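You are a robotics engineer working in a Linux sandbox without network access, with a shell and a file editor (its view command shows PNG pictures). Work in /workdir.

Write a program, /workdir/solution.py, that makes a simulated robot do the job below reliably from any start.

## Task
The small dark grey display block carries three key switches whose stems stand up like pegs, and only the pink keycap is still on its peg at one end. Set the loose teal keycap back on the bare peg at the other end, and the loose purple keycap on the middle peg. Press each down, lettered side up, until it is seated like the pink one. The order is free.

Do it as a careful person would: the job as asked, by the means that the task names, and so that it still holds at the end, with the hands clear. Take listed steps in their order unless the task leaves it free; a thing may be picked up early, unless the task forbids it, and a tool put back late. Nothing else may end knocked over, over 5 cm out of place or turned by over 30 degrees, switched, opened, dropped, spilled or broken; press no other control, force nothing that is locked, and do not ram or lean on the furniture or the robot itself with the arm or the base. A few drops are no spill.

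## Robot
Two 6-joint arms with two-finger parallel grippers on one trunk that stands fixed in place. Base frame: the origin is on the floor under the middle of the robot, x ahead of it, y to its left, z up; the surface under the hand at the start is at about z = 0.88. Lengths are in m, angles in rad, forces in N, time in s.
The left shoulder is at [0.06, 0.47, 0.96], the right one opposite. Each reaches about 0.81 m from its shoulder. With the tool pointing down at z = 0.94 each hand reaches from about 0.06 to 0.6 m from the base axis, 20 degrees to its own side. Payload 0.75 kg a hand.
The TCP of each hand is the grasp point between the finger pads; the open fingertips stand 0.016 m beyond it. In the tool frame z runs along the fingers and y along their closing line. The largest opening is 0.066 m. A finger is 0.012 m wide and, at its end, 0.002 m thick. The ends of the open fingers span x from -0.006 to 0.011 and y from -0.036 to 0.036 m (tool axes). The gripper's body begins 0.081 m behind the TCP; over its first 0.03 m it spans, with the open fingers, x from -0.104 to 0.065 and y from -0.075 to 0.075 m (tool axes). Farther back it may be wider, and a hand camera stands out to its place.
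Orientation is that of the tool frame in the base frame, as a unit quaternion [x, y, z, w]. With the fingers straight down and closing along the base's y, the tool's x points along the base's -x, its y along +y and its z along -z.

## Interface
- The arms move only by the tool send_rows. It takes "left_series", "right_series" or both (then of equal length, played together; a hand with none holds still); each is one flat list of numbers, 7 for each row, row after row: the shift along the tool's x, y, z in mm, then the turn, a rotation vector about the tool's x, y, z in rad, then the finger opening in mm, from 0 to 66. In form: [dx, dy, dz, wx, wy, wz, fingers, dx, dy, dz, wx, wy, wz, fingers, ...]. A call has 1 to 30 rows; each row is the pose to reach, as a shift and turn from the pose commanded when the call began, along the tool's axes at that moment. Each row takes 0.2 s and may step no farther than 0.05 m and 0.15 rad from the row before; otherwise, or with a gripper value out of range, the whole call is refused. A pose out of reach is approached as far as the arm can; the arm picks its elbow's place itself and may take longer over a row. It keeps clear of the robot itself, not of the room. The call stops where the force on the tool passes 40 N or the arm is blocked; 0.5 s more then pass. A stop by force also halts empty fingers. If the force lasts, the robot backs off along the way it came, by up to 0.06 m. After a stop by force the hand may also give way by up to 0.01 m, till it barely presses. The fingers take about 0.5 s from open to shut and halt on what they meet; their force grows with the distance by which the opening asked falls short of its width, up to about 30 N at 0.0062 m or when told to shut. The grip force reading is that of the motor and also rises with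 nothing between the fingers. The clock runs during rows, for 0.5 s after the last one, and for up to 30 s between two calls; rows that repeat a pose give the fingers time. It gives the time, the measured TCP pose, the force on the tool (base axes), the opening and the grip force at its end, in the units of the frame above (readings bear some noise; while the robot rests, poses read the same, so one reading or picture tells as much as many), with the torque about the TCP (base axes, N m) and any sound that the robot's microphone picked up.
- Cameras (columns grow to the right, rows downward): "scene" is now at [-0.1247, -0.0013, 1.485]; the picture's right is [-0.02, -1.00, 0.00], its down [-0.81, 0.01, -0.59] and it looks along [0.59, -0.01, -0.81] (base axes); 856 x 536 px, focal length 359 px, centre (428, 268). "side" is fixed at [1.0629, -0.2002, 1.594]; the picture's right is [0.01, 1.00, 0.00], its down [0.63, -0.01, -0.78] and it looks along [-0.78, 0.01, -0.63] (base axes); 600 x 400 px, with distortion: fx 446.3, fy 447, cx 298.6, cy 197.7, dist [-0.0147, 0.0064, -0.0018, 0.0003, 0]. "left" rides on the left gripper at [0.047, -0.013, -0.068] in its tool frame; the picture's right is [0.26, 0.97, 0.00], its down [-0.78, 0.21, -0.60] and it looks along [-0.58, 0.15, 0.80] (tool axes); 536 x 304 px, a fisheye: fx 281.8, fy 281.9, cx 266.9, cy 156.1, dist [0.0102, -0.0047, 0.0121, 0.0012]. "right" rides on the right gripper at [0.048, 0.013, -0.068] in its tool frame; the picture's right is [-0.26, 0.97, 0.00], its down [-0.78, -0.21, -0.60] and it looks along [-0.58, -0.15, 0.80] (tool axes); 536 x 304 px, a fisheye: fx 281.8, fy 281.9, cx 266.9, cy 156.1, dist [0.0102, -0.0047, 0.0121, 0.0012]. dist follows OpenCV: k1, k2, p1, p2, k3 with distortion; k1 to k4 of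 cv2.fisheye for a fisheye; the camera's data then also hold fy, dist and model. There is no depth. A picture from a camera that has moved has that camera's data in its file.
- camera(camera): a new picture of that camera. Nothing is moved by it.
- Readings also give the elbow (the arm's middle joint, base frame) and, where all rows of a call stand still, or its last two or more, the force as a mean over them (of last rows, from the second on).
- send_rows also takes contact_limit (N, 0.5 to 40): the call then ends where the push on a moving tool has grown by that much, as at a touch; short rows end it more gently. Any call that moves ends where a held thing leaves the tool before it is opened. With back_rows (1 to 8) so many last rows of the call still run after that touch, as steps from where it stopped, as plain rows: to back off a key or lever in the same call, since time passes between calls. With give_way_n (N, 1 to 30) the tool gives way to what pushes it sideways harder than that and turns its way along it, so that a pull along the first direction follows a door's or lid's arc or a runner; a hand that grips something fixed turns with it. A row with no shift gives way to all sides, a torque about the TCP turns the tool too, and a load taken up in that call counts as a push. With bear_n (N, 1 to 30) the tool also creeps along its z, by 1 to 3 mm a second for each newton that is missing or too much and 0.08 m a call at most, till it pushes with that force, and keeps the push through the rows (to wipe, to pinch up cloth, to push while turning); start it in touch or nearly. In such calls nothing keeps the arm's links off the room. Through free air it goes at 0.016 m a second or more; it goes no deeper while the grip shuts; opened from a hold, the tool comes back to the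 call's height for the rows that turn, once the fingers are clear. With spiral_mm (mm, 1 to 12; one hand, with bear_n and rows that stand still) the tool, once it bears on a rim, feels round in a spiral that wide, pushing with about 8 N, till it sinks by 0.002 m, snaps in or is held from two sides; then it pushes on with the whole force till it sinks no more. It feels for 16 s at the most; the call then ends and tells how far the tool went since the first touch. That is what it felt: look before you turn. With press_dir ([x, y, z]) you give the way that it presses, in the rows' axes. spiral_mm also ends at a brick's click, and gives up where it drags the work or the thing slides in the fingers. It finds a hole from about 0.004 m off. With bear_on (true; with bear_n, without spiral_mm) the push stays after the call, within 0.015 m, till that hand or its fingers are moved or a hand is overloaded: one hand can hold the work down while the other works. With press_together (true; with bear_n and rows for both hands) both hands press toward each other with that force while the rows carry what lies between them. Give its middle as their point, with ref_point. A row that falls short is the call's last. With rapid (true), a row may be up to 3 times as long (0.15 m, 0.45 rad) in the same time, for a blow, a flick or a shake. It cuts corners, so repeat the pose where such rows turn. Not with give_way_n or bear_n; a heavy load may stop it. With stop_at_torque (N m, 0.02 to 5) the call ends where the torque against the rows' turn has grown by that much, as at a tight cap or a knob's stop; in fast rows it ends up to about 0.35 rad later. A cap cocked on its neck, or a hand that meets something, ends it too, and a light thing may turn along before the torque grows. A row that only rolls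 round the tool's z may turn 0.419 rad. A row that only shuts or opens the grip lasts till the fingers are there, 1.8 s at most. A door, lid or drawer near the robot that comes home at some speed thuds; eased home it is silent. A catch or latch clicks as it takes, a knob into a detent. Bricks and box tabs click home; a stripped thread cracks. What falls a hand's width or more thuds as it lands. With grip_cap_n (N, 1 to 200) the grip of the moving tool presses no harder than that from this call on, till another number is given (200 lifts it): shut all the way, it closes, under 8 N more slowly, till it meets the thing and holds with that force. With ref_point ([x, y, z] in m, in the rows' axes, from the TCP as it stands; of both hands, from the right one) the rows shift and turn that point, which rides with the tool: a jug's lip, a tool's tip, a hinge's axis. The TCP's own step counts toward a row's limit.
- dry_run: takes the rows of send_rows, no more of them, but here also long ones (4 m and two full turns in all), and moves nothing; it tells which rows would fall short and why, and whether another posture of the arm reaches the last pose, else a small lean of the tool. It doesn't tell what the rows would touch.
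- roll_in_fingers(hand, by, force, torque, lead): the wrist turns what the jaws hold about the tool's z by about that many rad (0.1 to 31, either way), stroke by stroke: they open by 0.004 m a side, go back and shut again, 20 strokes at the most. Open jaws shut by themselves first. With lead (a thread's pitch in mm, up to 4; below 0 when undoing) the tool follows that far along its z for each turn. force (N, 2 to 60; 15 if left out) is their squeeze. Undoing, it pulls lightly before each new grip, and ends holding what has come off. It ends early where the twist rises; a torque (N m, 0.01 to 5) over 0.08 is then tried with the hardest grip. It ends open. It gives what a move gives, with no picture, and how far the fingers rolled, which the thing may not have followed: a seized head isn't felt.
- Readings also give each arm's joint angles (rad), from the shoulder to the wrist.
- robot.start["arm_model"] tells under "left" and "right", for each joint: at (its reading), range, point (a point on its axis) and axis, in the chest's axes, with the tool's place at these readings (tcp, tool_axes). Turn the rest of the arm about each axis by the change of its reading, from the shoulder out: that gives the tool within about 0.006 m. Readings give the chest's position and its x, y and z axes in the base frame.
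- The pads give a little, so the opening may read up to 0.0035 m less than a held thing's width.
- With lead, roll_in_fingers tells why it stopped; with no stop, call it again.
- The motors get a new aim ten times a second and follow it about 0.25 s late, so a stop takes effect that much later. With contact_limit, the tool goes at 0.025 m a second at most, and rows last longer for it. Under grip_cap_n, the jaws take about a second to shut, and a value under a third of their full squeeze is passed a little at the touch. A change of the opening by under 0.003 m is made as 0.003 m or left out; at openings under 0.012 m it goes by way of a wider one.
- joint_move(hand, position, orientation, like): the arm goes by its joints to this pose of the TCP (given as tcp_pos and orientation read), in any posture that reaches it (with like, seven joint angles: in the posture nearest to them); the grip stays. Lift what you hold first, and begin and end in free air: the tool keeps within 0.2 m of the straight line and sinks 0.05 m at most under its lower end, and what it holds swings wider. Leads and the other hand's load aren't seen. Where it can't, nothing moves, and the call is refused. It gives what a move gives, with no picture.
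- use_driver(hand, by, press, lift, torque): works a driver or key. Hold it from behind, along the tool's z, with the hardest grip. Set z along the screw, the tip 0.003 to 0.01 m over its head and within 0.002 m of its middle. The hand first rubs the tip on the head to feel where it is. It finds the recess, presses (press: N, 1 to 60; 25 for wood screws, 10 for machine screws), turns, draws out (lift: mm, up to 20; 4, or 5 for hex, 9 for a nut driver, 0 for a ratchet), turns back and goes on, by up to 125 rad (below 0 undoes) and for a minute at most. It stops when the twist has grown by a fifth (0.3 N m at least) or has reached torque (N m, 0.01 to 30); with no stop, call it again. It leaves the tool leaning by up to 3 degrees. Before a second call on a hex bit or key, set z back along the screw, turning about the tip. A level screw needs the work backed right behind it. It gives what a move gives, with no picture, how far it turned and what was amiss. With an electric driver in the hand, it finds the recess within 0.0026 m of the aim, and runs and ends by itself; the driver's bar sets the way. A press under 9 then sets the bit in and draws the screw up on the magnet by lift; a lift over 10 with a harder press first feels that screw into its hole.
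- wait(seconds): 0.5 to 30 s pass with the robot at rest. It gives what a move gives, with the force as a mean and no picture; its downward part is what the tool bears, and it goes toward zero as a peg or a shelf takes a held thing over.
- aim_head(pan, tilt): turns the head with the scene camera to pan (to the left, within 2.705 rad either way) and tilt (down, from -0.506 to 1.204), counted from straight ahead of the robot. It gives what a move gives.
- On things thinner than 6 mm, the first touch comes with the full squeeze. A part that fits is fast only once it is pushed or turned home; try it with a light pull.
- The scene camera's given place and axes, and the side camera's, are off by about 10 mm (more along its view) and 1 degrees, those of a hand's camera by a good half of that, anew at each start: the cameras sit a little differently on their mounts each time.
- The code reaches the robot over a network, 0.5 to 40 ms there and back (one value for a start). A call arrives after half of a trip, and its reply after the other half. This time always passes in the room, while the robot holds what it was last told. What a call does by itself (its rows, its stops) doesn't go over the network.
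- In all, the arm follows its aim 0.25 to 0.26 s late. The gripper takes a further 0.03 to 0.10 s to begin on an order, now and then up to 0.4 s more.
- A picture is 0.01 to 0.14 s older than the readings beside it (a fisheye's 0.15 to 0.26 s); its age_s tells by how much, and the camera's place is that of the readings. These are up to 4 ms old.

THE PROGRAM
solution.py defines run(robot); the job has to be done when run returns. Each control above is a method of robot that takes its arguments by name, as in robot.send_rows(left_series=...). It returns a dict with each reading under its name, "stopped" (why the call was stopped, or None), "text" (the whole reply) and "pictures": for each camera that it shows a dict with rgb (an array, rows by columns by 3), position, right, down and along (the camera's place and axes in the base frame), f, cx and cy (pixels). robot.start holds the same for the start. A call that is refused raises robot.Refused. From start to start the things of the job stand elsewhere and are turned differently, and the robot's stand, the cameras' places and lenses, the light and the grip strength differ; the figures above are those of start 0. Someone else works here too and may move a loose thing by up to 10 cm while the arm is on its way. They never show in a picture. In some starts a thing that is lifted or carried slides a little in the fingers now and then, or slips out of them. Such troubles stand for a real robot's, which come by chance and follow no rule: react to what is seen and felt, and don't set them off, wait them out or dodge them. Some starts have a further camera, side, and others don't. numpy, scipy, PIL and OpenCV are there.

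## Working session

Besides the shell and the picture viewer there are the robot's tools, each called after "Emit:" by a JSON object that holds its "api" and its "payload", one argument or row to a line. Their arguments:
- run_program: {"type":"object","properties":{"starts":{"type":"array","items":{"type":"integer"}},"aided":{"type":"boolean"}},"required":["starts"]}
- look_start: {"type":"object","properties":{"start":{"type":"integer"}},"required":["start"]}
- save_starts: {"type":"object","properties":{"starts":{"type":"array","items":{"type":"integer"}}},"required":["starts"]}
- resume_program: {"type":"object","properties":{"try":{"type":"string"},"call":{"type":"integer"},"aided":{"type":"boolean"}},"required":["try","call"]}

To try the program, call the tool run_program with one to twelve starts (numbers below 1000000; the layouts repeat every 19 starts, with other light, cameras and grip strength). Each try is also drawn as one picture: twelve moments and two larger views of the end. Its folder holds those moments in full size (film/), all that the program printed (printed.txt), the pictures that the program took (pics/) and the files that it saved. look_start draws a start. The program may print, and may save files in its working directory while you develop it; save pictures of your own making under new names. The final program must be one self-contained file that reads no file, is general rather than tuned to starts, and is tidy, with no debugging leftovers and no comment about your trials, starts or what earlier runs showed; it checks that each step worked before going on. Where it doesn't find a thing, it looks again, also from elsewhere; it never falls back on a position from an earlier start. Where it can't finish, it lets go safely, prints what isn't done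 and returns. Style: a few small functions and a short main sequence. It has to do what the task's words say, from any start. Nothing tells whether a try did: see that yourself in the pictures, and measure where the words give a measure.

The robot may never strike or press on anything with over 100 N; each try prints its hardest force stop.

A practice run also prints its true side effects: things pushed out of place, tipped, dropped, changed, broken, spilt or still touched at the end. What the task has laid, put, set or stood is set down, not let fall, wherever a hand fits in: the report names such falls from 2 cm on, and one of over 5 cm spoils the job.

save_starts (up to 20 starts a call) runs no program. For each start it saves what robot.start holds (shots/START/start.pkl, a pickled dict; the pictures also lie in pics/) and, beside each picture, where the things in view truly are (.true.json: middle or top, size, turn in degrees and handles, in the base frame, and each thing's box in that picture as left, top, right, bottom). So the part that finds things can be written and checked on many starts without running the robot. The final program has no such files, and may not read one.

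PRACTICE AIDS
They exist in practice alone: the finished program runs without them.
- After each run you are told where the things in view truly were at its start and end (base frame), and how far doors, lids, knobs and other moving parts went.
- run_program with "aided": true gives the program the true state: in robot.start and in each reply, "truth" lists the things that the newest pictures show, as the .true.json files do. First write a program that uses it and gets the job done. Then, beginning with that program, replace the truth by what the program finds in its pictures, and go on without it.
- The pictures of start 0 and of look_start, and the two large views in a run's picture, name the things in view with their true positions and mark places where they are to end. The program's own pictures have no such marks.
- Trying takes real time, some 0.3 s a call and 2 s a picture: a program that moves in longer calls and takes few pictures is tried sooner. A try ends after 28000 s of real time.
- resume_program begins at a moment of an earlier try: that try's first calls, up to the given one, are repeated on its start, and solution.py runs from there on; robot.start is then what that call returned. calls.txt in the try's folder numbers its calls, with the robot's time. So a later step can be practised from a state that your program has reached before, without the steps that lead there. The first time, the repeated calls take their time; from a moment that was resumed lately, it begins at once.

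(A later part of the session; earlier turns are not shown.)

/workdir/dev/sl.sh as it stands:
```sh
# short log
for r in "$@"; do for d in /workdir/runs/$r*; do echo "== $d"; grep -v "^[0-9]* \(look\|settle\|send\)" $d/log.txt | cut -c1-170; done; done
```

```bash
cd /workdir; cat dev/vis.py dev/find.py
```

```text
import copy
import time
from collections import namedtuple
from operator import itemgetter

import cv2
import numpy as np
from numpy.linalg import inv, norm
from scipy.spatial.transform import Rotation

first = itemgetter(0)
MM, DEG = 1e-3, np.pi / 180
BENCH_TINT = (0.14, -0.12)
HUES = {'teal': (180, 30, 0.35), 'purple': (60, 24, 0.35), 'pink': (12, 22, 0.24)}


def pose(R=np.eye(3), t=(0, 0, 0)):
    T = np.eye(4)
    T[:3, :3], T[:3, 3] = R, t
    return T


def shift(x=0.0, y=0.0, z=0.0):
    return pose(t=(x, y, z))


def turn(x=0.0, y=0.0, z=0.0):
    return pose(Rotation.from_rotvec([x, y, z]).as_matrix())


def from_vector(v):
    return pose(Rotation.from_rotvec(v[3:]).as_matrix(), v[:3])


def to_vector(T):
    return np.r_[T[:3, 3], Rotation.from_matrix(T[:3, :3]).as_rotvec()]


def heading(T):
    return np.arctan2(T[1, 0], T[0, 0])


def wrap(angle):
    return (angle + np.pi) % (2 * np.pi) - np.pi


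def quarter_turns(T):
    return [T @ turn(z=k * np.pi / 2) for k in range(4)]


def nearest_turn(T, like):
    return min(quarter_turns(T), key=lambda option: abs(wrap(heading(option) - heading(like))))


def apply(T, points):
    return np.asarray(points) @ T[:3, :3].T + T[:3, 3]


def unit(v):
    return v / np.maximum(norm(v, axis=-1, keepdims=True), 1e-12)


def ramp(x, none, full):
    return np.clip((x - none) / (full - none), 0, 1)


def sample(image, uv, kind=cv2.INTER_LINEAR):
    flat = uv.reshape(-1, uv.shape[-2], 2).astype(np.float32)
    parts = [cv2.remap(image, f[..., 0], f[..., 1], kind, borderMode=cv2.BORDER_REPLICATE)
             for f in np.array_split(flat, len(flat) // 30000 + 1)]
    return np.concatenate(parts).reshape(uv.shape[:-1] + image.shape[2:])


class Solid:
    """A convex body given by stacked rectangles: (z, x from, x to, y from, y to) in mm."""

    def __init__(self, kind, rings):
        self.kind, top = kind, len(rings) - 1
        self.corners = MM * np.array([[x, y, z] for z, x0, x1, y0, y1 in rings
                                      for x, y in ((x1, y1), (x0, y1), (x0, y0), (x1, y0))])
        c = self.corners
        faces = [(4 * r + i, 4 * r + (i + 1) % 4, 4 * r + i + 4) for r in range(top) for i in range(4)]
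        faces += [(0, 2, 1), (4 * top, 4 * top + 1, 4 * top + 2)]
        self.normals = unit(np.array([np.cross(c[j] - c[i], c[k] - c[i]) for i, j, k in faces]))
        self.normals *= np.sign(np.sum(self.normals * (c[[f[0] for f in faces]] - c.mean(0)), 1))[:, None]
        self.levels = np.sum(self.normals * c[[f[0] for f in faces]], 1)
        self.middles = np.array([c[np.abs(c @ n - d) < 1e-7].mean(0) for n, d in zip(self.normals, self.levels)])
        self.edges = [(4 * r + i, 4 * r + (i + 1) % 4, 4 * r + i - 4 if r else 4 * top,
                       4 * r + i if r < top else 4 * top + 1) for r in range(top + 1) for i in range(4)]
        self.edges += [(4 * r + i, 4 * r + i + 4, 4 * r + i, 4 * r + (i - 1) % 4)
                       for r in range(top) for i in range(4)]

    def placed(self, T):
        other = copy.copy(self)
        other.corners, other.middles, other.normals = apply(T, self.corners), apply(T, self.middles), self.normals @ T[:3, :3].T
        other.levels = self.levels + other.normals @ T[:3, 3]
        return other

    def hides(self, eye, points, margin=0.7 * MM):
        slope = (points - eye) @ self.normals.T
        t = (self.levels + margin - self.normals @ eye) / np.where(slope == 0, 1e-12, slope)
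        enter, leave = np.where(slope < 0, t, -np.inf).max(1), np.where(slope > 0, t, np.inf).min(1)
        return (enter < leave) & (enter < 1) & (leave > 0)


def tower(kind, x, *levels):
    return Solid(kind, [(z, x - w / 2, x + w / 2, -w / 2, w / 2) for z, w in levels])


def fingers(opening):
    half = opening / MM / 2
    return [Solid('finger', [(15.1, -0.1, 9.5, s * half, s * (half + 1.7)),
                             (-45.0, -22.0, 21.6, s * (half + 6.0), s * (half + 28.0))]) for s in (-1, 1)]


class View:
    """A picture with its lens model."""

    def __init__(self, picture):
        self.image = picture['rgb'].astype(np.float32)
        axes = np.array([picture['right'], picture['down'], picture['along']]).T
        self.pose = pose(Rotation.from_matrix(axes).as_matrix(), picture['position'])
        self.focal = np.array([picture['f'], picture.get('fy', picture['f'])])
        self.centre = np.array([picture['cx'], picture['cy']])
        self.fisheye = picture['dist'] if picture.get('model') == 'fisheye' else None
        self.blockers = []
        logs = np.log(cv2.GaussianBlur(self.image, (0, 0), 0.7) + 5)
        tint, light = logs[..., [0, 2]] - logs[..., [1]], logs.mean(2)
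        warmth = tint[..., 0] - tint[..., 1]
        lit = light > np.percentile(light, 50)
        bench = lit & (warmth > np.percentile(warmth[lit], 30))
        cast = np.median(tint[bench], 0) - BENCH_TINT
        self.tint = (tint - cast) @ np.array([1, 1j])
        self.balanced = self.image * np.exp(-np.r_[cast[0], 0, cast[1]]).astype(np.float32)
        self.warmth = self.balanced[..., 0] - self.balanced[..., 2]
        self.light = light - np.median(light[bench])
        self.maps = {}

    def map(self, name):
        """How much each pixel looks like a cap's colour, the dark block, a pale housing or the bench."""
        if name not in self.maps:
            warmth = (self.tint * np.exp(40j * DEG)).real
            if name in HUES:
                hue, width, least = HUES[name]
                off = np.abs(np.angle(self.tint * np.exp(-1j * hue * DEG))) / DEG
                m = ramp(off, width, width - 10) * ramp(np.abs(self.tint), 0.6 * least, least) * ramp(self.light, -1.7, -1.4)
            elif name == 'grey':
                m = ramp(warmth, 0.10, 0.02) * ramp(np.abs(self.tint), 0.35, 0.25)
            elif name == 'pale':
                m = ramp(np.abs(self.tint), 0.2, 0.1) * ramp(self.light, -0.35, 0.05)
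            else:
                m = ramp(warmth, 0.03, 0.12)
            self.maps[name] = m.astype(np.float32)
        return self.maps[name]

    def stain(self, colour):
        """The amount of a loose cap's colour in each pixel: none on the bench, the block or the fingers."""
        red, green, blue = np.moveaxis(self.balanced, 2, 0)
        return np.maximum(green - red if colour == 'teal' else blue - green, 0)

    def bend(self, angle):
        if self.fisheye is None:
            return np.tan(np.minimum(angle, 1.5))
        return angle * np.polyval([*self.fisheye[::-1], 1], angle ** 2)

    def project(self, points):
        angle = np.arctan2(norm(points[..., :2], axis=-1, keepdims=True), points[..., 2:])
        return unit(points[..., :2]) * self.bend(angle) * self.focal + self.centre

    def ray(self, uv):
        m = (np.asarray(uv) - self.centre) / self.focal
        angles = np.linspace(0, 1.4, 700)
        angle = np.interp(norm(m, axis=-1, keepdims=True), self.bend(angles), angles)
        return np.concatenate([unit(m) * np.sin(angle), np.cos(angle)], -1)

    def shows(self, points):
        """Which of these points (camera frame) lie in the picture and behind nothing known."""
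        uv = self.project(points)
        seen = (uv > 3).all(-1) & (uv < np.array(self.image.shape[1::-1]) - 4).all(-1)
        for T, solid in self.blockers:
            seen &= ~solid.hides(inv(T)[:3, 3], apply(inv(T), points))
        return seen


def outline(view, T, solids, inner):
    """Points on the visible edges: per edge its solid, points, direction and the side that is outside."""
    eye, found = inv(T)[:3, 3], []
    for solid in solids:
        if solid.kind == 'stem':
            continue
        front = solid.normals @ eye > solid.levels
        for number, (i, j, f, g) in enumerate(solid.edges):
            rim = front[f] != front[g]
            if not (rim or (inner and front[f] and solid.kind != 'block')) or (solid.kind == 'block' and number < 4):
                continue
            a, b = solid.corners[i], solid.corners[j]
            ends = view.project(apply(T, [a, b]))
            length = norm(ends[1] - ends[0])
            if length < 7:
                continue
            t = np.linspace(2.5 / length, 1 - 2.5 / length, int((length - 5) / 2) + 1)
            points = a + t[:, None] * (b - a)
            seen = view.shows(apply(T, points))
            for other in solids:
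                if other is not solid and other.kind != 'block':
                    seen &= ~other.hides(eye, points)
            middle = view.project(apply(T, np.array([(a + b) / 2, solid.middles[f], solid.middles[g],
                                                     solid.corners.mean(0)])))
            across = (middle[1:] - middle[0]) @ unit((ends[1] - ends[0])[::-1] * [-1, 1])
            if seen.sum() > 1 and (rim or np.abs(across[:2]).min() > 1.6):
                found.append((solid, points[seen], unit(b - a), -np.sign(across[2]) * rim, number, t[seen]))
    return found


def find_edge(view, T, points, direction, reach, polarity, image):
    """Where a straight edge truly lies in the picture: points, normals, contrast."""
    uv = view.project(apply(T, points))
    along = unit(view.project(apply(T, points + 0.1 * MM * direction)) - uv)
    normal = along[:, ::-1] * [-1, 1]
    offsets = np.arange(-reach - 1.75, reach + 1.76, 0.25)
    grid = uv[:, None] + offsets[:, None] * normal[:, None]
    profile = sum(sample(image, grid + w * along[:, None], cv2.INTER_CUBIC) for w in (-0.5, 0.5)) / 2
    profile = profile.reshape(len(uv), len(offsets), -1)
    slope, offsets = profile[:, 6:] - profile[:, :-6], offsets[3:-3]
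    strength = norm(slope, axis=2)
    if polarity:
        strength *= slope.sum(2) * polarity > 0
    rows, last = np.arange(len(uv)), len(offsets) - 1
    ends = np.arange(4, last - 3, 1 + int(reach > 2))
    a, b = [e.ravel() for e in np.meshgrid(ends, ends)]
    near = np.abs(a - b) <= 2 + 0.6 * norm(uv[-1] - uv[0])
    lines = np.round(a[near, None] + (b - a)[near, None] * np.linspace(0, 1, len(uv))).astype(int)
    line = lines[np.argmax((np.sqrt(strength[rows, lines]) * np.exp(-0.2 * (offsets[lines] / reach) ** 2)).sum(1))]
    window = np.abs(np.arange(last + 1) - line[:, None]) <= 3
    k = np.argmax(strength * window, 1).clip(1, last - 1)
    before, peak, after = strength[rows, k - 1], strength[rows, k], strength[rows, k + 1]
    fine = 0.125 * (before - after) / np.minimum(before - 2 * peak + after, -1e-6)
    peak = peak * (peak >= before) * (peak >= after)
    return uv + (offsets[k] + fine.clip(-0.25, 0.25))[:, None] * normal, normal, peak


def adjust(view, T, prior, spread, points, targets, normals, weights, scale):
    """Robust least squares of a pose on edge points, held by a prior pose."""
    x = to_vector(inv(prior) @ T)

    def errors(x):
        return np.sum((view.project(apply(prior @ from_vector(x), points)) - targets) * normals, 1)

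    for _ in range(5):
        e = errors(x)
        J = np.array([(errors(x + d) - e) / 1e-6 for d in 1e-6 * np.eye(6)]).T
        w = weights / (1 + (e / scale) ** 2) / max(scale, 0.6) ** 2
        H = J.T @ (w[:, None] * J) + np.diag(spread ** -2.0)
        x = x - np.linalg.solve(H, J.T @ (w * e) + x / spread ** 2)
    return prior @ from_vector(x), errors(x), H


POLARITY = {'block': 1, 'housing': -1}


def observe(view, T, solids, reach, image=None):
    parts = []
    for solid, points, direction, outside, number, t in outline(view, T, solids, reach <= 2):
        polarity = outside * (POLARITY.get(solid.kind, 0) if image is None else -1)
        source = image if image is not None else view.warmth if solid.kind == 'block' else view.image
        uv, normal, peak = find_edge(view, T, points, direction, reach, polarity, source)
        weight = peak ** 2 / (peak ** 2 + 12 ** 2) * (0.5 if solid.kind == 'block' else 1)
        parts.append((points, uv, normal, weight, np.full(len(t), solids.index(solid)), np.full(len(t), number), t))
    return [np.concatenate(p) for p in zip(*parts)]


def fit(view, T, solids, spread, reaches, image=None, prior=None):
    """Refines the pose T (body to camera) on the body's edges; gives it with the share of edge points that agree."""
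    prior = T if prior is None else prior
    for reach in reaches:
        seen = observe(view, T, solids, reach, image)
        if not seen or len(seen[0]) < 12:
            return T, 0.0
        T, errors, H = adjust(view, T, prior, np.asarray(spread), *seen[:4], max(0.35, reach / 4))
    return T, np.mean((np.abs(errors) < 0.7) & (seen[3] > 0.1))
from vis import *  # dev

BENCH = 0.88
PEGS = {'teal': -32, 'purple': 0, 'pink': 32}
LEGENDS = {'teal': ('Tab', 7.0, 3.3), 'purple': ('Fn', 6.9, 4.3)}
SEAT_HEIGHT, CAP_HEIGHT, TOP_SHIFT = 27.05, 8.15, 0.66
CAP = Solid('cap', [(0, -8.85, 8.85, -8.85, 8.85), (CAP_HEIGHT, TOP_SHIFT - 6.45, TOP_SHIFT + 6.45, -6.45, 6.45)])
TIPS = np.array([4.7, 0, 15.1]) * MM
HELD_SPREAD = np.r_[3 * MM, 0.15 * MM, 0.15 * MM, 8 * DEG, 10 * DEG, 1.5 * DEG]


def seat(colour):
    """A seated cap's pose on the block; a cap's x points to the top of its letters."""
    return shift(PEGS[colour] * MM, 0, SEAT_HEIGHT * MM) @ turn(z=np.pi / 2)


def block_solids(capped):
    solids = [Solid('block', [(0, -49.6, 49.6, -19.6, 19.6), (14.7, -49.6, 49.6, -19.6, 19.6)])]
    for colour, x in PEGS.items():
        solids.append(tower('housing', x, (16.85, 14.95), (22.3, 10.6)))
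        solids.append(CAP.placed(seat(colour)) if colour in capped else tower('stem', x, (22.3, 6), (26.2, 4)))
    return solids


def finger_edges(opening):
    """Lines along the outline of both fingertips (tool frame): points, direction, side that is outside."""
    lines = []
    for s in (-1, 1):
        y = s * opening / MM / 2
        for start, step, outside in (((9.5, y, 15.2), (-9.6, 0, -0.3), s), ((-0.1, y - s * 0.1, 14.9), (-8, s * 2.2, -22), s),
                                     ((9.5, y + s * 1.7, 15.2), (4.4, s * 9.6, -22), -s)):
            lines.append((MM * (start + np.linspace(0.12, 0.88, 14)[:, None] * step), unit(np.array(step)), outside))
    return lines


def find_fingers(view, T, opening):
    """The true pose of the tool in its camera's frame, from the outline of the open fingers."""
    lines = finger_edges(opening)
    points = np.vstack([p for p, _, _ in lines])
    outward = np.vstack([s * unit(view.project(apply(T, p + MM * d)) - view.project(apply(T, p)))[:, ::-1] * [-1, 1]
                         for p, d, s in lines])
    steps = np.arange(-21, 21.1, 1.5) * MM
    moves = np.stack(np.meshgrid(steps, steps, steps), -1).reshape(-1, 3)
    uv, light = view.project(apply(T, points[::2]) + moves[:, None]), cv2.GaussianBlur(view.light, (0, 0), 1.5)
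    contrast = sample(light, uv + 3 * outward[::2]) - sample(light, uv - 3 * outward[::2])
    prior = T = shift(*moves[np.argmax(contrast.clip(-0.6, 0.6).mean(1))]) @ T
    for reach in (5, 3, 2, 2):
        found = [find_edge(view, T, p, d, reach, s, view.image) for p, d, s in lines]
        uv, normals, peak = [np.concatenate(part) for part in zip(*found)]
        T, errors, _ = adjust(view, T, prior, np.r_[[5 * MM] * 3, [0.3 * DEG] * 3], points, uv, normals,
                              1.0 * (peak > 15), reach / 4)
    return T, np.mean((np.abs(errors) < 0.8) & (peak > 15))


def blobs(view, colour, height):
    """Cap-sized patches of a colour: their rays' points at that height (base frame), areas over the expected, masks."""
    count, labels, stats, centres = cv2.connectedComponentsWithStats((view.map(colour) > 0.5).astype(np.uint8))
    found = []
    for k in range(1, count):
        ray = view.pose[:3, :3] @ view.ray(centres[k])
        if ray[2] < -0.2 and stats[k, 4] > 8:
            distance = (height - view.pose[2, 3]) / ray[2]
            size = stats[k, 4] / (view.focal[0] * 17 * MM / distance) ** 2
            point = view.pose[:3, 3] + distance * ray
            if 0.15 < size < 2.2 and 0.15 < point[0] < 0.68 and abs(point[1]) < 0.42:
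                found.append((point, size, labels == k))
    return sorted(found, key=lambda blob: abs(np.log(blob[1])))


def block_marks(capped):
    """Points on and about the block, by what they should look like."""
    top = [(x, y, 14.7) for x in range(-46, 47, 4) for y in (-16, -12, 12, 16)]
    top += [(x, y, 14.7) for x in (-46, -16, 16, 46) for y in range(-8, 9, 4)]
    around = [(x, y, 12) for x in range(-48, 49, 6) for y in (-25, 25)] + [(x, y, 12) for x in (-55, 55) for y in range(-18, 19, 6)]
    marks = [('grey', 2, top), ('bench', 1, around)]
    for colour, x in PEGS.items():
        ring = [(x + a, b) for a in (-4.5, 0, 4.5) for b in (-4.5, 0, 4.5) if a or b]
        marks.append((colour, 1, [(*p, 35.2) for p in ring]) if colour in capped else ('pale', 0.5, [(*p, 22.3) for p in ring]))
    return [(name, weight, MM * np.array(points)) for name, weight, points in marks]


def best_block(view, poses, capped):
    """Of these poses (base frame) the one at which the picture looks most like the block, and how much so."""
    poses, solids = inv(view.pose) @ np.array(poses), block_solids(capped)[1:]
    middle, score, total = poses[len(poses) // 2], 0, 0
    for name, weight, points in block_marks(capped):
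        cloud = np.einsum('nij,kj->nki', poses[:, :3, :3], points) + poses[:, None, :3, 3]
        seen = view.shows(cloud.reshape(-1, 3)).reshape(cloud.shape[:2])
        score += weight * np.where(seen, sample(view.map(name), view.project(cloud)), 0.45).mean(1)
        total += weight
    return view.pose @ poses[np.argmax(score)], score.max() / total


def spot_block(view, capped):
    """The block's rough pose from its pink cap, wherever it is in the picture."""
    options = [best_block(view, [shift(*point) @ turn(z=yaw) @ shift(z=-4.5 * MM) @ inv(seat('pink'))
                                 for yaw in np.arange(0, 360, 3) * DEG], capped)
               for point, _, _ in blobs(view, 'pink', BENCH + 31.4 * MM)[:8]]
    return max(options, key=lambda option: option[1], default=(None, 0))


def edge_search(view, T, solids, span):
    """The poses within a span of this one (camera frame) whose edges lie on most contrast, the best first."""
    edges, step = outline(view, T, solids, True), 1.6 if span > 5 * MM else 1
    if not edges:
        return []
    points = np.vstack([edge[1] for edge in edges])[::2]
    directions = np.vstack([np.tile(edge[2], (len(edge[1]), 1)) for edge in edges])[::2]
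    along = unit(view.project(apply(T, points + 0.1 * MM * directions)) - view.project(apply(T, points)))
    across, image = 1.5 * step * along[:, ::-1] * [-1, 1], cv2.GaussianBlur(np.log(view.image + 10), (0, 0), step)
    moves, ray = np.arange(-span, span + 1e-6, step * MM), unit(inv(T)[:3, 3])
    turns = [pose(turn(z=a * DEG)[:3, :3], depth * MM * ray) for depth in range(-6, 7, 3) for a in range(-4, 5, 2)]
    poses = (T @ np.array([shift(x, y) for x in moves for y in moves])[:, None] @ turns).reshape(-1, 4, 4)
    uv = view.project(np.einsum('nij,kj->nki', poses[:, :3, :3], points) + poses[:, None, :3, 3])
    contrast = norm(sample(image, uv + across) - sample(image, uv - across), axis=-1)
    return poses[np.argsort(-np.minimum(contrast, 0.35).mean(1))[:30:6]]


def track_block(view, guess, capped, span):
    """The block's fine pose within a span of a guess, and the share of its edges that agree."""
    solids, best = block_solids(capped), (guess, 0)
    for start in edge_search(view, inv(view.pose) @ guess, solids, span):
        T, agree = fit(view, start, solids, np.r_[[10 * MM] * 3, 2 * DEG, 2 * DEG, 4 * DEG], (4, 3, 2, 2, 1.5))
        if agree > best[1]:
            best = view.pose @ T, agree
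        if agree > 0.72:
            break
    return best


def patch(view, colour, mask):
    """A blob as a smooth filled picture."""
    filled = np.zeros(mask.shape, np.uint8)
    cv2.fillConvexPoly(filled, cv2.convexHull(cv2.findNonZero(mask.astype(np.uint8))), 100)
    return cv2.GaussianBlur(filled.astype(np.float32), (0, 0), 1.2)


def face_points(half):
    steps = np.arange(-half, half + 0.01, 0.25)
    return MM * np.stack(np.broadcast_arrays(steps[None], steps[:, None], CAP_HEIGHT), -1)


def lettering(view, T, half=4.5):
    """The cap's top, seen square on, with its shading taken out."""
    light = np.log(view.image[..., :2].sum(2) + 20)
    detail = cv2.GaussianBlur(light, (0, 0), 0.8) - cv2.GaussianBlur(light, (0, 0), 1.8)
    face = sample(detail, view.project(apply(T, face_points(half))), cv2.INTER_CUBIC)
    return (face - face.mean()) / (face.std() + 1e-6)


def legend(colour):
    """The word on a cap, drawn as 'lettering' shows it."""
    word, width, height = LEGENDS[colour]
    ink = cv2.putText(np.zeros((160, 300), np.uint8), word, (20, 120), cv2.FONT_HERSHEY_SIMPLEX, 3.5, 255, 15)
    x, y, w, h = cv2.boundingRect(ink)
    points = face_points(4.5)[..., :2] / MM
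    uv = np.stack([x + w * (0.5 - points[..., 1] / width), y + h * (0.5 - points[..., 0] / height)], -1)
    face = sample(cv2.GaussianBlur(ink.astype(np.float32), (0, 0), 4), uv)
    return cv2.GaussianBlur(face, (0, 0), 1.2) - cv2.GaussianBlur(face, (0, 0), 3)


def read_legend(view, T, colour):
    """The quarter turn of this pose at which the cap's word reads the right way up, and how clearly it does."""
    options = [(cv2.matchTemplate(lettering(view, option @ shift(TOP_SHIFT * MM), 6), legend(colour), cv2.TM_CCOEFF_NORMED).max(), option)
               for option in quarter_turns(T)]
    return max(options, key=first)[::-1]


def fit_loose_cap(view, colour, level):
    """Pose of a cap that lies on the bench (tilted as 'level' is), how well its edges agree and how clear its word is."""
    options = []
    for point, _, mask in blobs(view, colour, level[2, 3] + 4 * MM)[:2]:
        image = patch(view, colour, mask)
        for yaw in (0, 22, 45, -22):
            T = inv(view.pose) @ pose(level[:3, :3], point) @ turn(z=yaw * DEG) @ shift(z=-4 * MM)
            T, _ = fit(view, T, [CAP], np.r_[[15 * MM] * 3, 1 * DEG, 1 * DEG, 20 * DEG], (6, 3), image)
            T, _ = read_legend(view, T, colour)
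            T, agree = fit(view, T, [CAP], np.r_[[10 * MM] * 3, 2 * DEG, 2 * DEG, 10 * DEG], (2.5, 2, 2, 1.5))
            T, clear = read_legend(view, T, colour)
            options.append((view.pose @ T, agree, clear))
    return max(options, key=lambda option: option[1] + option[2], default=(None, 0, 0))


def lettering_marks(view, T, letters):
    """Where the letters' strokes truly lie in the picture (points, places, normals, weights), and the likeness."""
    points, face = face_points(4.5), lettering(view, T)
    uv = view.project(apply(T, points))
    steps = np.stack([np.gradient(uv, axis=1), np.gradient(uv, axis=0)], -2)
    slope = np.linalg.solve(steps, np.stack(np.gradient((face + letters) / 2)[::-1], -1)[..., None])[..., 0]
    steep = norm(slope, axis=-1)
    use = steep > 0.35 * steep.max()
    normals = unit(slope[use])
    places = uv[use] + ((letters - face)[use] / steep[use])[:, None] * normals
    return (points[use], places, normals, 0.3 * (steep[use] / steep.max()) ** 2), np.mean(face * letters)


def foot_marks(view, T, colour, reach):
    """Where the near edge of the cap's foot truly lies in the picture, going by the cap's colour alone."""
    along = np.array([0, 1.0, 0])
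    points = MM * (np.array([-8.85, 0, 0]) + np.linspace(-7.5, 7.5, 24)[:, None] * along)
    uv, normals, peak = find_edge(view, T, points, along, reach, 0, view.stain(colour))
    return points, uv, normals, peak ** 2 / (peak ** 2 + 8 ** 2)


class Likeness:
    """How a cap looked just before it was gripped; finds it again in the fingers."""

    def __init__(self, view, T, colour):
        self.colour, self.letters = colour, lettering(view, T)
        points, uv, normals, _ = foot_marks(view, T, colour, 2)
        self.fringe = np.median(np.sum((uv - view.project(apply(T, points))) * normals, 1))

    def find(self, view, expected):
        """The cap's pose (camera frame) and how like itself it looks there."""
        match = cv2.matchTemplate(lettering(view, expected, 10.5), self.letters, cv2.TM_CCOEFF_NORMED)
        x, y = (np.array(cv2.minMaxLoc(match)[3]) - 24) * 0.25
        T = expected @ shift(x * MM, 0, 0) @ turn(x=-y / CAP_HEIGHT)
        for reach in (6, 3, 2, 1.5, 1.5):
            marks, likeness = lettering_marks(view, T, self.letters)
            points, uv, normals, weights = foot_marks(view, T, self.colour, reach)
            marks = [np.concatenate(pair) for pair in zip(marks, (points, uv - self.fringe * normals, normals, weights))]
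            T, _, _ = adjust(view, T, expected, HELD_SPREAD, *marks, max(0.5, reach / 4))
        return T, likeness
```

```bash
cd /workdir/dev; sh sl.sh 019_start1 | cut -c1-150; ls ../runs/019_start1; cat ../runs/019_start1/printed.txt | head
```

```text
== /workdir/runs/019_start1
2 calibrate {agree: 1.0, off: [-6.07, -0.1, 5.05]}
5 calibrate {agree: 1.0, off: [-1.92, 2.74, 1.05]}
6 survey {block: [0.31, 0.07, 0.88, 0.0, -0.0, -1.36], caps: {purple: [0.369, -0.057], teal: [0.385, 0.16]}}
9 cap {agree: 0.95, clear: 0.72, v: [403.11, 153.9, 878.36, 2.94, -1.31, 0.92]}
10 plan {side: left, cost: 0.38, lean: 0.0, yaws: [0.89, 12.0], to: [318.2, 96.38, 905.26]}
15 cap {agree: 0.92, clear: 0.83, v: [402.39, 152.51, 878.35, 2.19, -1.3, 0.63]}
16 miss {miss: [1.46, 3.69, 36.38, 0.64, -0.18, 0.27]}
20 cap {agree: 0.92, clear: 0.87, v: [401.65, 151.59, 878.8, 1.91, -0.97, 0.43]}
21 miss {miss: [0.98, 0.46, 13.64, 0.06, -0.42, 0.45]}
29 cap {agree: 0.95, clear: 0.89, v: [401.13, 150.82, 879.19, 1.78, -1.17, 0.5]}
30 miss {miss: [1.19, 0.87, -0.18, 0.08, 0.1, -0.07]}
35 held {like: 0.98, op: 15.4, d: [0.12, 0.06, 0.03, -5.31, 0.85, -0.73]}
39 held {like: 0.97, op: 15.4, d: [0.15, 0.04, 0.02, -5.38, 0.65, 0.49]}
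40 sight {agree: 0.92, b: [323.36, 62.53, 878.11]}
41 aside {aside: 1.94, miss: [0.84, -0.18, 19.27, 0.15, 0.71, 1.47]}
45 held {like: 0.97, op: 15.4, d: [0.05, 0.05, 0.03, -5.32, 1.3, -0.18]}
46 sight {agree: 0.87, b: [323.13, 62.16, 878.3]}
47 aside {aside: 0.97, miss: [1.31, -0.7, 7.9, 0.08, 0.41, -0.51]}
51 held {like: 0.97, op: 15.4, d: [0.06, 0.06, 0.03, -5.27, 1.2, -0.13]}
52 sight {agree: 0.85, b: [323.04, 62.22, 878.35]}
53 aside {aside: 0.49, miss: [0.57, -0.42, 7.86, 0.12, -0.53, 0.27]}
57 held {like: 0.96, op: 15.4, d: [0.01, 0.09, 0.04, -6.34, 1.81, -0.85]}
58 sight {agree: 0.89, b: [322.87, 61.99, 878.43]}
59 snapped {force: 10, miss: [0.31, 0.18, -0.87, -0.1, 0.56, -0.45]}
64 check {agree: 0.95, fits: 0.95, miss: [0.18, 0.1, -0.55, 0.02, 0.22, 0.63], clear: 0.83}
68 survey {block: [0.31, 0.07, 0.88, 0.0, -0.0, -1.36], caps: {purple: [0.37, -0.057]}}
71 cap {agree: 0.91, clear: 0.69, v: [380.0, -70.71, 877.92, -0.42, -0.59, 0.6]}
72 plan {side: right, cost: 2.67, lean: 12.0, yaws: [90.6, 102.0], to: [317.25, 57.43, 904.82]}
77 cap {agree: 0.9, clear: 0.8, v: [378.58, -70.6, 879.19, -0.13, -0.7, 0.28]}
78 miss {miss: [0.83, -0.51, 39.03, -0.12, -0.12, 0.27]}
86 cap {agree: 0.85, clear: 0.85, v: [378.64, -70.09, 879.06, -0.2, 0.46, 0.54]}
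87 miss {miss: [-0.19, 3.21, 12.18, -1.32, 0.08, -0.15]}
97 cap {agree: 0.86, clear: 0.87, v: [378.55, -70.72, 879.75, -0.9, 0.01, 0.18]}
98 miss {miss: [1.27, 2.38, -0.16, 0.33, -0.67, 0.49]}
102 cap {agree: 0.84, clear: 0.88, v: [378.26, -70.8, 879.78, -1.06, -0.11, 0.41]}
103 miss {miss: [1.11, 2.31, 0.71, 0.07, -0.25, -0.09]}
111 cap {agree: 0.85, clear: 0.87, v: [378.59, -70.77, 879.43, -1.04, -0.09, 0.23]}
112 miss {miss: [0.23, 1.75, 0.57, 0.03, 0.15, 0.31]}
116 cap {agree: 0.86, clear: 0.87, v: [378.72, -70.52, 879.68, -0.41, 0.2, 0.4]}
117 miss {miss: [-0.01, 2.3, -0.06, -0.26, 0.74, -0.14]}
121 cap {agree: 0.88, clear: 0.86, v: [378.52, -70.67, 879.65, -0.33, 0.47, 0.53]}
122 miss {miss: [0.93, 1.82, 1.06, -0.41, 0.21, 0.09]}
127 held {like: 0.98, op: 15.0, d: [0.83, -0.06, 0.03, -0.93, -0.29, 1.46]}
131 held {like: 0.98, op: 15.0, d: [0.69, -0.08, 0.09, -1.15, 0.04, 1.34]}
132 sight {agree: 0.91, b: [317.24, 59.45, 879.6]}
133 aside {aside: 5.65, miss: [-2.67, 3.06, 17.78, -0.01, 0.5, 0.21]}
137 held {like: 0.98, op: 15.0, d: [0.67, -0.06, 0.09, -1.05, 0.12, 1.14]}
138 sight {agree: 0.9, b: [317.73, 59.41, 879.65]}
139 aside {aside: 2.09, miss: [0.8, 1.55, 9.69, -0.07, 0.87, -0.24]}
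143 held {like: 0.98, op: 15.0, d: [0.7, -0.03, 0.07, -0.82, 0.02, 0.74]}
144 sight {agree: 0.88, b: [317.57, 59.34, 879.57]}
145 aside {aside: 1.96, miss: [1.58, 1.22, 9.28, -0.17, 0.06, -0.66]}
149 held {like: 0.97, op: 15.0, d: [0.65, -0.08, 0.09, -1.2, 0.2, 1.52]}
150 sight {agree: 0.89, b: [317.56, 59.33, 879.75]}
151 aside {aside: 2.19, miss: [1.0, 1.72, 7.72, -0.48, 0.26, 0.83]}
155 held {like: 0.97, op: 15.0, d: [0.63, -0.06, 0.1, -1.12, 0.24, 1.12]}
156 sight {agree: 0.9, b: [317.44, 59.36, 879.69]}
157 aside {aside: 2.11, miss: [1.17, 1.58, 7.98, 0.03, 0.29, -0.53]}
161 held {like: 0.98, op: 15.0, d: [0.66, -0.04, 0.08, -0.94, 0.05, 0.87]}
162 sight {agree: 0.89, b: [317.46, 59.28, 879.89]}
163 aside {aside: 2.6, miss: [1.18, 2.03, 9.61, 0.24, -0.13, 0.03]}
167 held {like: 0.98, op: 15.0, d: [0.66, -0.06, 0.09, -1.1, -0.02, 1.04]}
168 sight {agree: 0.87, b: [317.37, 59.28, 879.69]}
169 aside {aside: 2.03, miss: [1.01, 1.45, 10.2, -0.27, 0.14, 0.1]}
173 held {like: 0.98, op: 15.0, d: [0.61, -0.07, 0.09, -1.21, 0.24, 1.24]}
174 sight {agree: 0.88, b: [317.33, 59.44, 879.73]}
175 aside {aside: 2.0, miss: [1.07, 1.32, 12.1, -0.36, 0.3, 0.49]}
179 held {like: 0.98, op: 15.0, d: [0.62, -0.05, 0.09, -1.13, 0.13, 0.9]}
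180 sight {agree: 0.84, b: [317.58, 59.43, 879.69]}
181 aside {aside: 2.8, miss: [1.81, 2.12, 5.68, 0.11, 0.13, -0.2]}
185 held {like: 0.98, op: 15.0, d: [0.56, -0.07, 0.1, -1.26, 0.32, 1.05]}
186 sight {agree: 0.84, b: [317.49, 59.29, 879.73]}
187 aside {aside: 1.94, miss: [1.29, 1.39, 6.78, -0.05, 0.33, 0.01]}
193 bare {bare: np.True_}
200 trouble {what: it could not be lined up with its peg}
204 survey {block: [0.32, 0.03, 0.88, 0.0, 0.0, -1.41], caps: {purple: [0.366, -0.057]}}
207 cap {agree: 0.94, clear: 0.7, v: [376.02, -70.92, 878.28, -0.21, -0.81, 0.79]}
208 plan {side: right, cost: 0.58, lean: 4.0, yaws: [0.79, 9.0], to: [332.74, 17.46, 905.18]}
213 cap {agree: 0.94, clear: 0.82, v: [375.87, -71.01, 878.92, 0.01, -0.39, 0.41]}
214 miss {miss: [-0.26, 0.2, 31.32, -0.25, -0.18, 0.44]}
218 cap {agree: 0.93, clear: 0.88, v: [376.04, -71.07, 879.18, 0.08, -0.87, 0.38]}
219 miss {miss: [0.08, 0.9, 12.3, 0.07, 0.49, -0.04]}
223 cap {agree: 0.96, clear: 0.87, v: [375.94, -70.97, 879.64, -0.41, -0.74, 0.3]}
224 miss {miss: [-0.15, 0.5, -0.19, 0.53, -0.04, -0.01]}
229 held {like: 0.99, op: 15.5, d: [-0.75, -0.14, 0.07, 5.03, 1.44, 1.43]}
233 held {like: 0.98, op: 15.5, d: [-0.9, -0.15, 0.1, 4.9, 2.23, 1.53]}
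234 sight {agree: 0.83, b: [333.89, 19.26, 879.6]}
235 aside {aside: 4.43, miss: [-2.32, -1.52, 17.93, -0.11, -0.26, -0.03]}
239 held {like: 0.97, op: 15.4, d: [-0.84, -0.16, -0.06, 5.05, 2.56, 1.67]}
240 sight {agree: 0.79, b: [333.95, 19.52, 879.63]}
241 aside {aside: 0.21, miss: [0.5, 0.95, 10.3, 0.19, 0.39, 0.03]}
245 held {like: 0.98, op: 15.4, d: [-0.63, -0.14, -0.1, 5.29, 1.12, 1.2]}
246 sight {agree: 0.75, b: [334.26, 20.17, 879.49]}
247 snapped {force: 10, miss: [0.8, -0.29, -1.29, -0.77, -0.66, -0.4]}
252 check {agree: 0.77, fits: 0.79, miss: [0.45, -0.23, -0.57, 0.18, -1.09, -1.24], clear: 0.83}
calls.txt
film
film.png
log.pkl
log.txt
pics
printed.txt
solution.py
purple it could not be lined up with its peg
```

```bash
cd /workdir; sed -n '131,206p' runs/019_start1/log.txt | cut -c1-210 | grep -v " held \| look"; ls runs/019_start1/film
```

```text
132 sight {agree: 0.91, b: [317.24, 59.45, 879.6]}
133 aside {aside: 5.65, miss: [-2.67, 3.06, 17.78, -0.01, 0.5, 0.21]}
134 send r t118.0 p[317.7, 63.8, 935.7] lag[0.4, -0.3, -3.1] F[-11.7, -21.3, -5.5] op15.0 g15.6  
135 settle {miss: [0.56, -0.49, -2.48], turn: [-0.03, 0.77, 0.07], bias: [2.97, 4.8, 15.29, 4.54, -14.17, 4.11]}
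138 sight {agree: 0.9, b: [317.73, 59.41, 879.65]}
139 aside {aside: 2.09, miss: [0.8, 1.55, 9.69, -0.07, 0.87, -0.24]}
140 send r t120.8 p[317.8, 64.3, 936.0] lag[0.2, -0.2, -2.5] F[-2.1, -3.5, 0.2] op15.0 g15.1  
141 settle {miss: [0.19, 0.21, 0.77], turn: [0.43, -0.21, 0.11], bias: [2.5, 8.1, 9.95, 6.04, -9.1, 3.01]}
144 sight {agree: 0.88, b: [317.57, 59.34, 879.57]}
145 aside {aside: 1.96, miss: [1.58, 1.22, 9.28, -0.17, 0.06, -0.66]}
146 send r t123.5 p[317.4, 64.1, 934.2] lag[0.2, -0.1, -4.0] F[-3.4, -8.1, -3.3] op15.0 g15.5  
147 settle {miss: [0.05, 0.24, -0.98], turn: [0.02, 0.0, 0.16], bias: [2.4, 7.71, 9.37, 6.16, -8.02, 1.89]}
150 sight {agree: 0.89, b: [317.56, 59.33, 879.75]}
151 aside {aside: 2.19, miss: [1.0, 1.72, 7.72, -0.48, 0.26, 0.83]}
152 send r t126.2 p[317.7, 64.0, 934.8] lag[0.3, -0.3, -3.9] F[2.2, 5.5, 1.0] op15.0 g15.2  
153 settle {miss: [0.2, -0.02, -0.53], turn: [0.03, -0.01, 0.12], bias: [2.49, 7.78, 8.52, 6.25, -7.11, 1.26]}
156 sight {agree: 0.9, b: [317.44, 59.36, 879.69]}
157 aside {aside: 2.11, miss: [1.17, 1.58, 7.98, 0.03, 0.29, -0.53]}
158 send r t128.9 p[317.1, 63.7, 936.3] lag[0.0, -0.6, -2.6] F[-10.7, -21.2, -6.8] op15.0 g15.1  
159 settle {miss: [-0.2, -0.27, 1.01], turn: [0.02, 0.03, -0.09], bias: [2.37, 8.47, 8.61, 6.53, -7.95, 1.67]}
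162 sight {agree: 0.89, b: [317.46, 59.28, 879.89]}
163 aside {aside: 2.6, miss: [1.18, 2.03, 9.61, 0.24, -0.13, 0.03]}
164 send r t131.9 p[317.3, 63.9, 937.3] lag[0.3, -0.5, -1.4] F[-2.0, -2.1, -1.2] op15.0 g15.4  
165 settle {miss: [0.11, -0.09, 1.82], turn: [-0.04, -0.07, 0.01], bias: [2.67, 8.53, 10.87, 5.96, -10.09, 1.66]}
168 sight {agree: 0.87, b: [317.37, 59.28, 879.69]}
169 aside {aside: 2.03, miss: [1.01, 1.45, 10.2, -0.27, 0.14, 0.1]}
170 send r t134.6 p[317.7, 63.6, 937.5] lag[0.7, -0.8, -0.2] F[-12.6, -23.5, -6.5] op15.0 g14.7  
171 settle {miss: [0.55, -0.38, 2.23], turn: [0.01, -0.02, -0.05], bias: [3.14, 8.59, 13.71, 5.93, -12.87, 2.07]}
174 sight {agree: 0.88, b: [317.33, 59.44, 879.73]}
175 aside {aside: 2.0, miss: [1.07, 1.32, 12.1, -0.36, 0.3, 0.49]}
176 send r t137.4 p[317.2, 64.5, 932.7] lag[0.4, -0.2, -4.2] F[8.9, 16.3, 4.0] op15.0 g15.2  
177 settle {miss: [-0.06, 0.34, -2.62], turn: [-0.03, 0.1, -0.14], bias: [2.72, 6.25, 12.14, 6.4, -10.11, 3.89]}
180 sight {agree: 0.84, b: [317.58, 59.43, 879.69]}
181 aside {aside: 2.8, miss: [1.81, 2.12, 5.68, 0.11, 0.13, -0.2]}
182 send r t140.4 p[317.3, 63.4, 933.8] lag[0.3, -1.1, -4.9] F[1.6, 3.4, 1.0] op15.0 g15.9  
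183 settle {miss: [-0.12, -0.72, -1.48], turn: [-0.11, 0.03, 0.15], bias: [3.05, 7.45, 7.93, 5.85, -7.85, 3.6]}
186 sight {agree: 0.84, b: [317.49, 59.29, 879.73]}
187 aside {aside: 1.94, miss: [1.29, 1.39, 6.78, -0.05, 0.33, 0.01]}
188 send r t143.2 p[317.2, 64.0, 936.7] lag[0.2, -0.6, -2.6] F[-11.9, -20.6, -6.8] op15.0 g15.4  
189 settle {miss: [-0.15, 0.05, 1.38], turn: [-0.11, -0.01, -0.06], bias: [3.16, 6.72, 11.12, 5.25, -10.74, 3.87]}
190 send r t143.9 p[317.0, 63.8, 944.2] lag[0.1, -0.7, -2.5] F[-12.1, -21.3, -6.7] op15.0 g15.0  
191 send r t147.0 p[378.6, -66.6, 943.1] lag[-0.9, 1.0, -12.1] F[14.9, 17.5, 0.7] op14.9 g15.2  
193 bare {bare: np.True_}
194 send r t149.5 p[378.2, -66.9, 913.2] lag[-0.6, -0.1, 0.1] F[-3.7, -3.0, -1.7] op14.9 g14.7  
195 settle {miss: [-0.8, 0.22, 2.98], turn: [0.09, -0.59, -0.02], bias: [3.63, 13.57, 5.81, 0.63, -6.4, 6.27]}
196 send r t152.0 p[377.3, -67.9, 899.6] lag[0.4, 1.0, 10.7] F[-9.7, -10.9, 4.5] op14.9 g14.8  
197 send r t152.9 p[377.3, -67.8, 899.7] lag[-0.3, -0.1, -0.7] F[0.2, 0.8, 1.0] op14.9 g15.6  
198 send r t154.5 p[377.4, -67.9, 899.7] lag[-0.2, -0.2, -0.7] F[0.1, 0.5, -0.8] op27.8 g0.0  
199 send r t155.5 p[377.2, -68.6, 928.1] lag[-1.3, -1.3, -16.8] F[-0.1, -0.4, -8.6] op27.8 g0.1  
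200 trouble {what: it could not be lined up with its peg}
201 send l t156.3 p[327.9, 361.3, 1061.6] lag[-1.6, 0.7, 2.1] F[-5.7, 3.2, -4.2] op28.5 g0.0  
202 send r t157.5 p[377.1, -69.3, 979.0] lag[-0.5, -0.4, -16.9] F[-1.1, 0.9, -7.9] op27.8 g0.0  
203 send r t162.8 p[329.4, -361.5, 1060.6] lag[2.1, 1.5, -2.4] F[11.7, 5.1, 4.3] op27.8 g0.0  
204 survey {block: [0.32, 0.03, 0.88, 0.0, 0.0, -1.41], caps: {purple: [0.366, -0.057]}}
205 send r t168.4 p[371.3, -55.5, 948.2] lag[0.2, -2.9, 4.5] F[-12.8, -18.4, -5.2] op27.8 g0.1  
00_0s.png
01_17s.png
02_35s.png
03_48s.png
04_63s.png
05_81s.png
06_99s.png
07_118s.png
08_143s.png
09_163s.png
10_183s.png
11_212s.png
```

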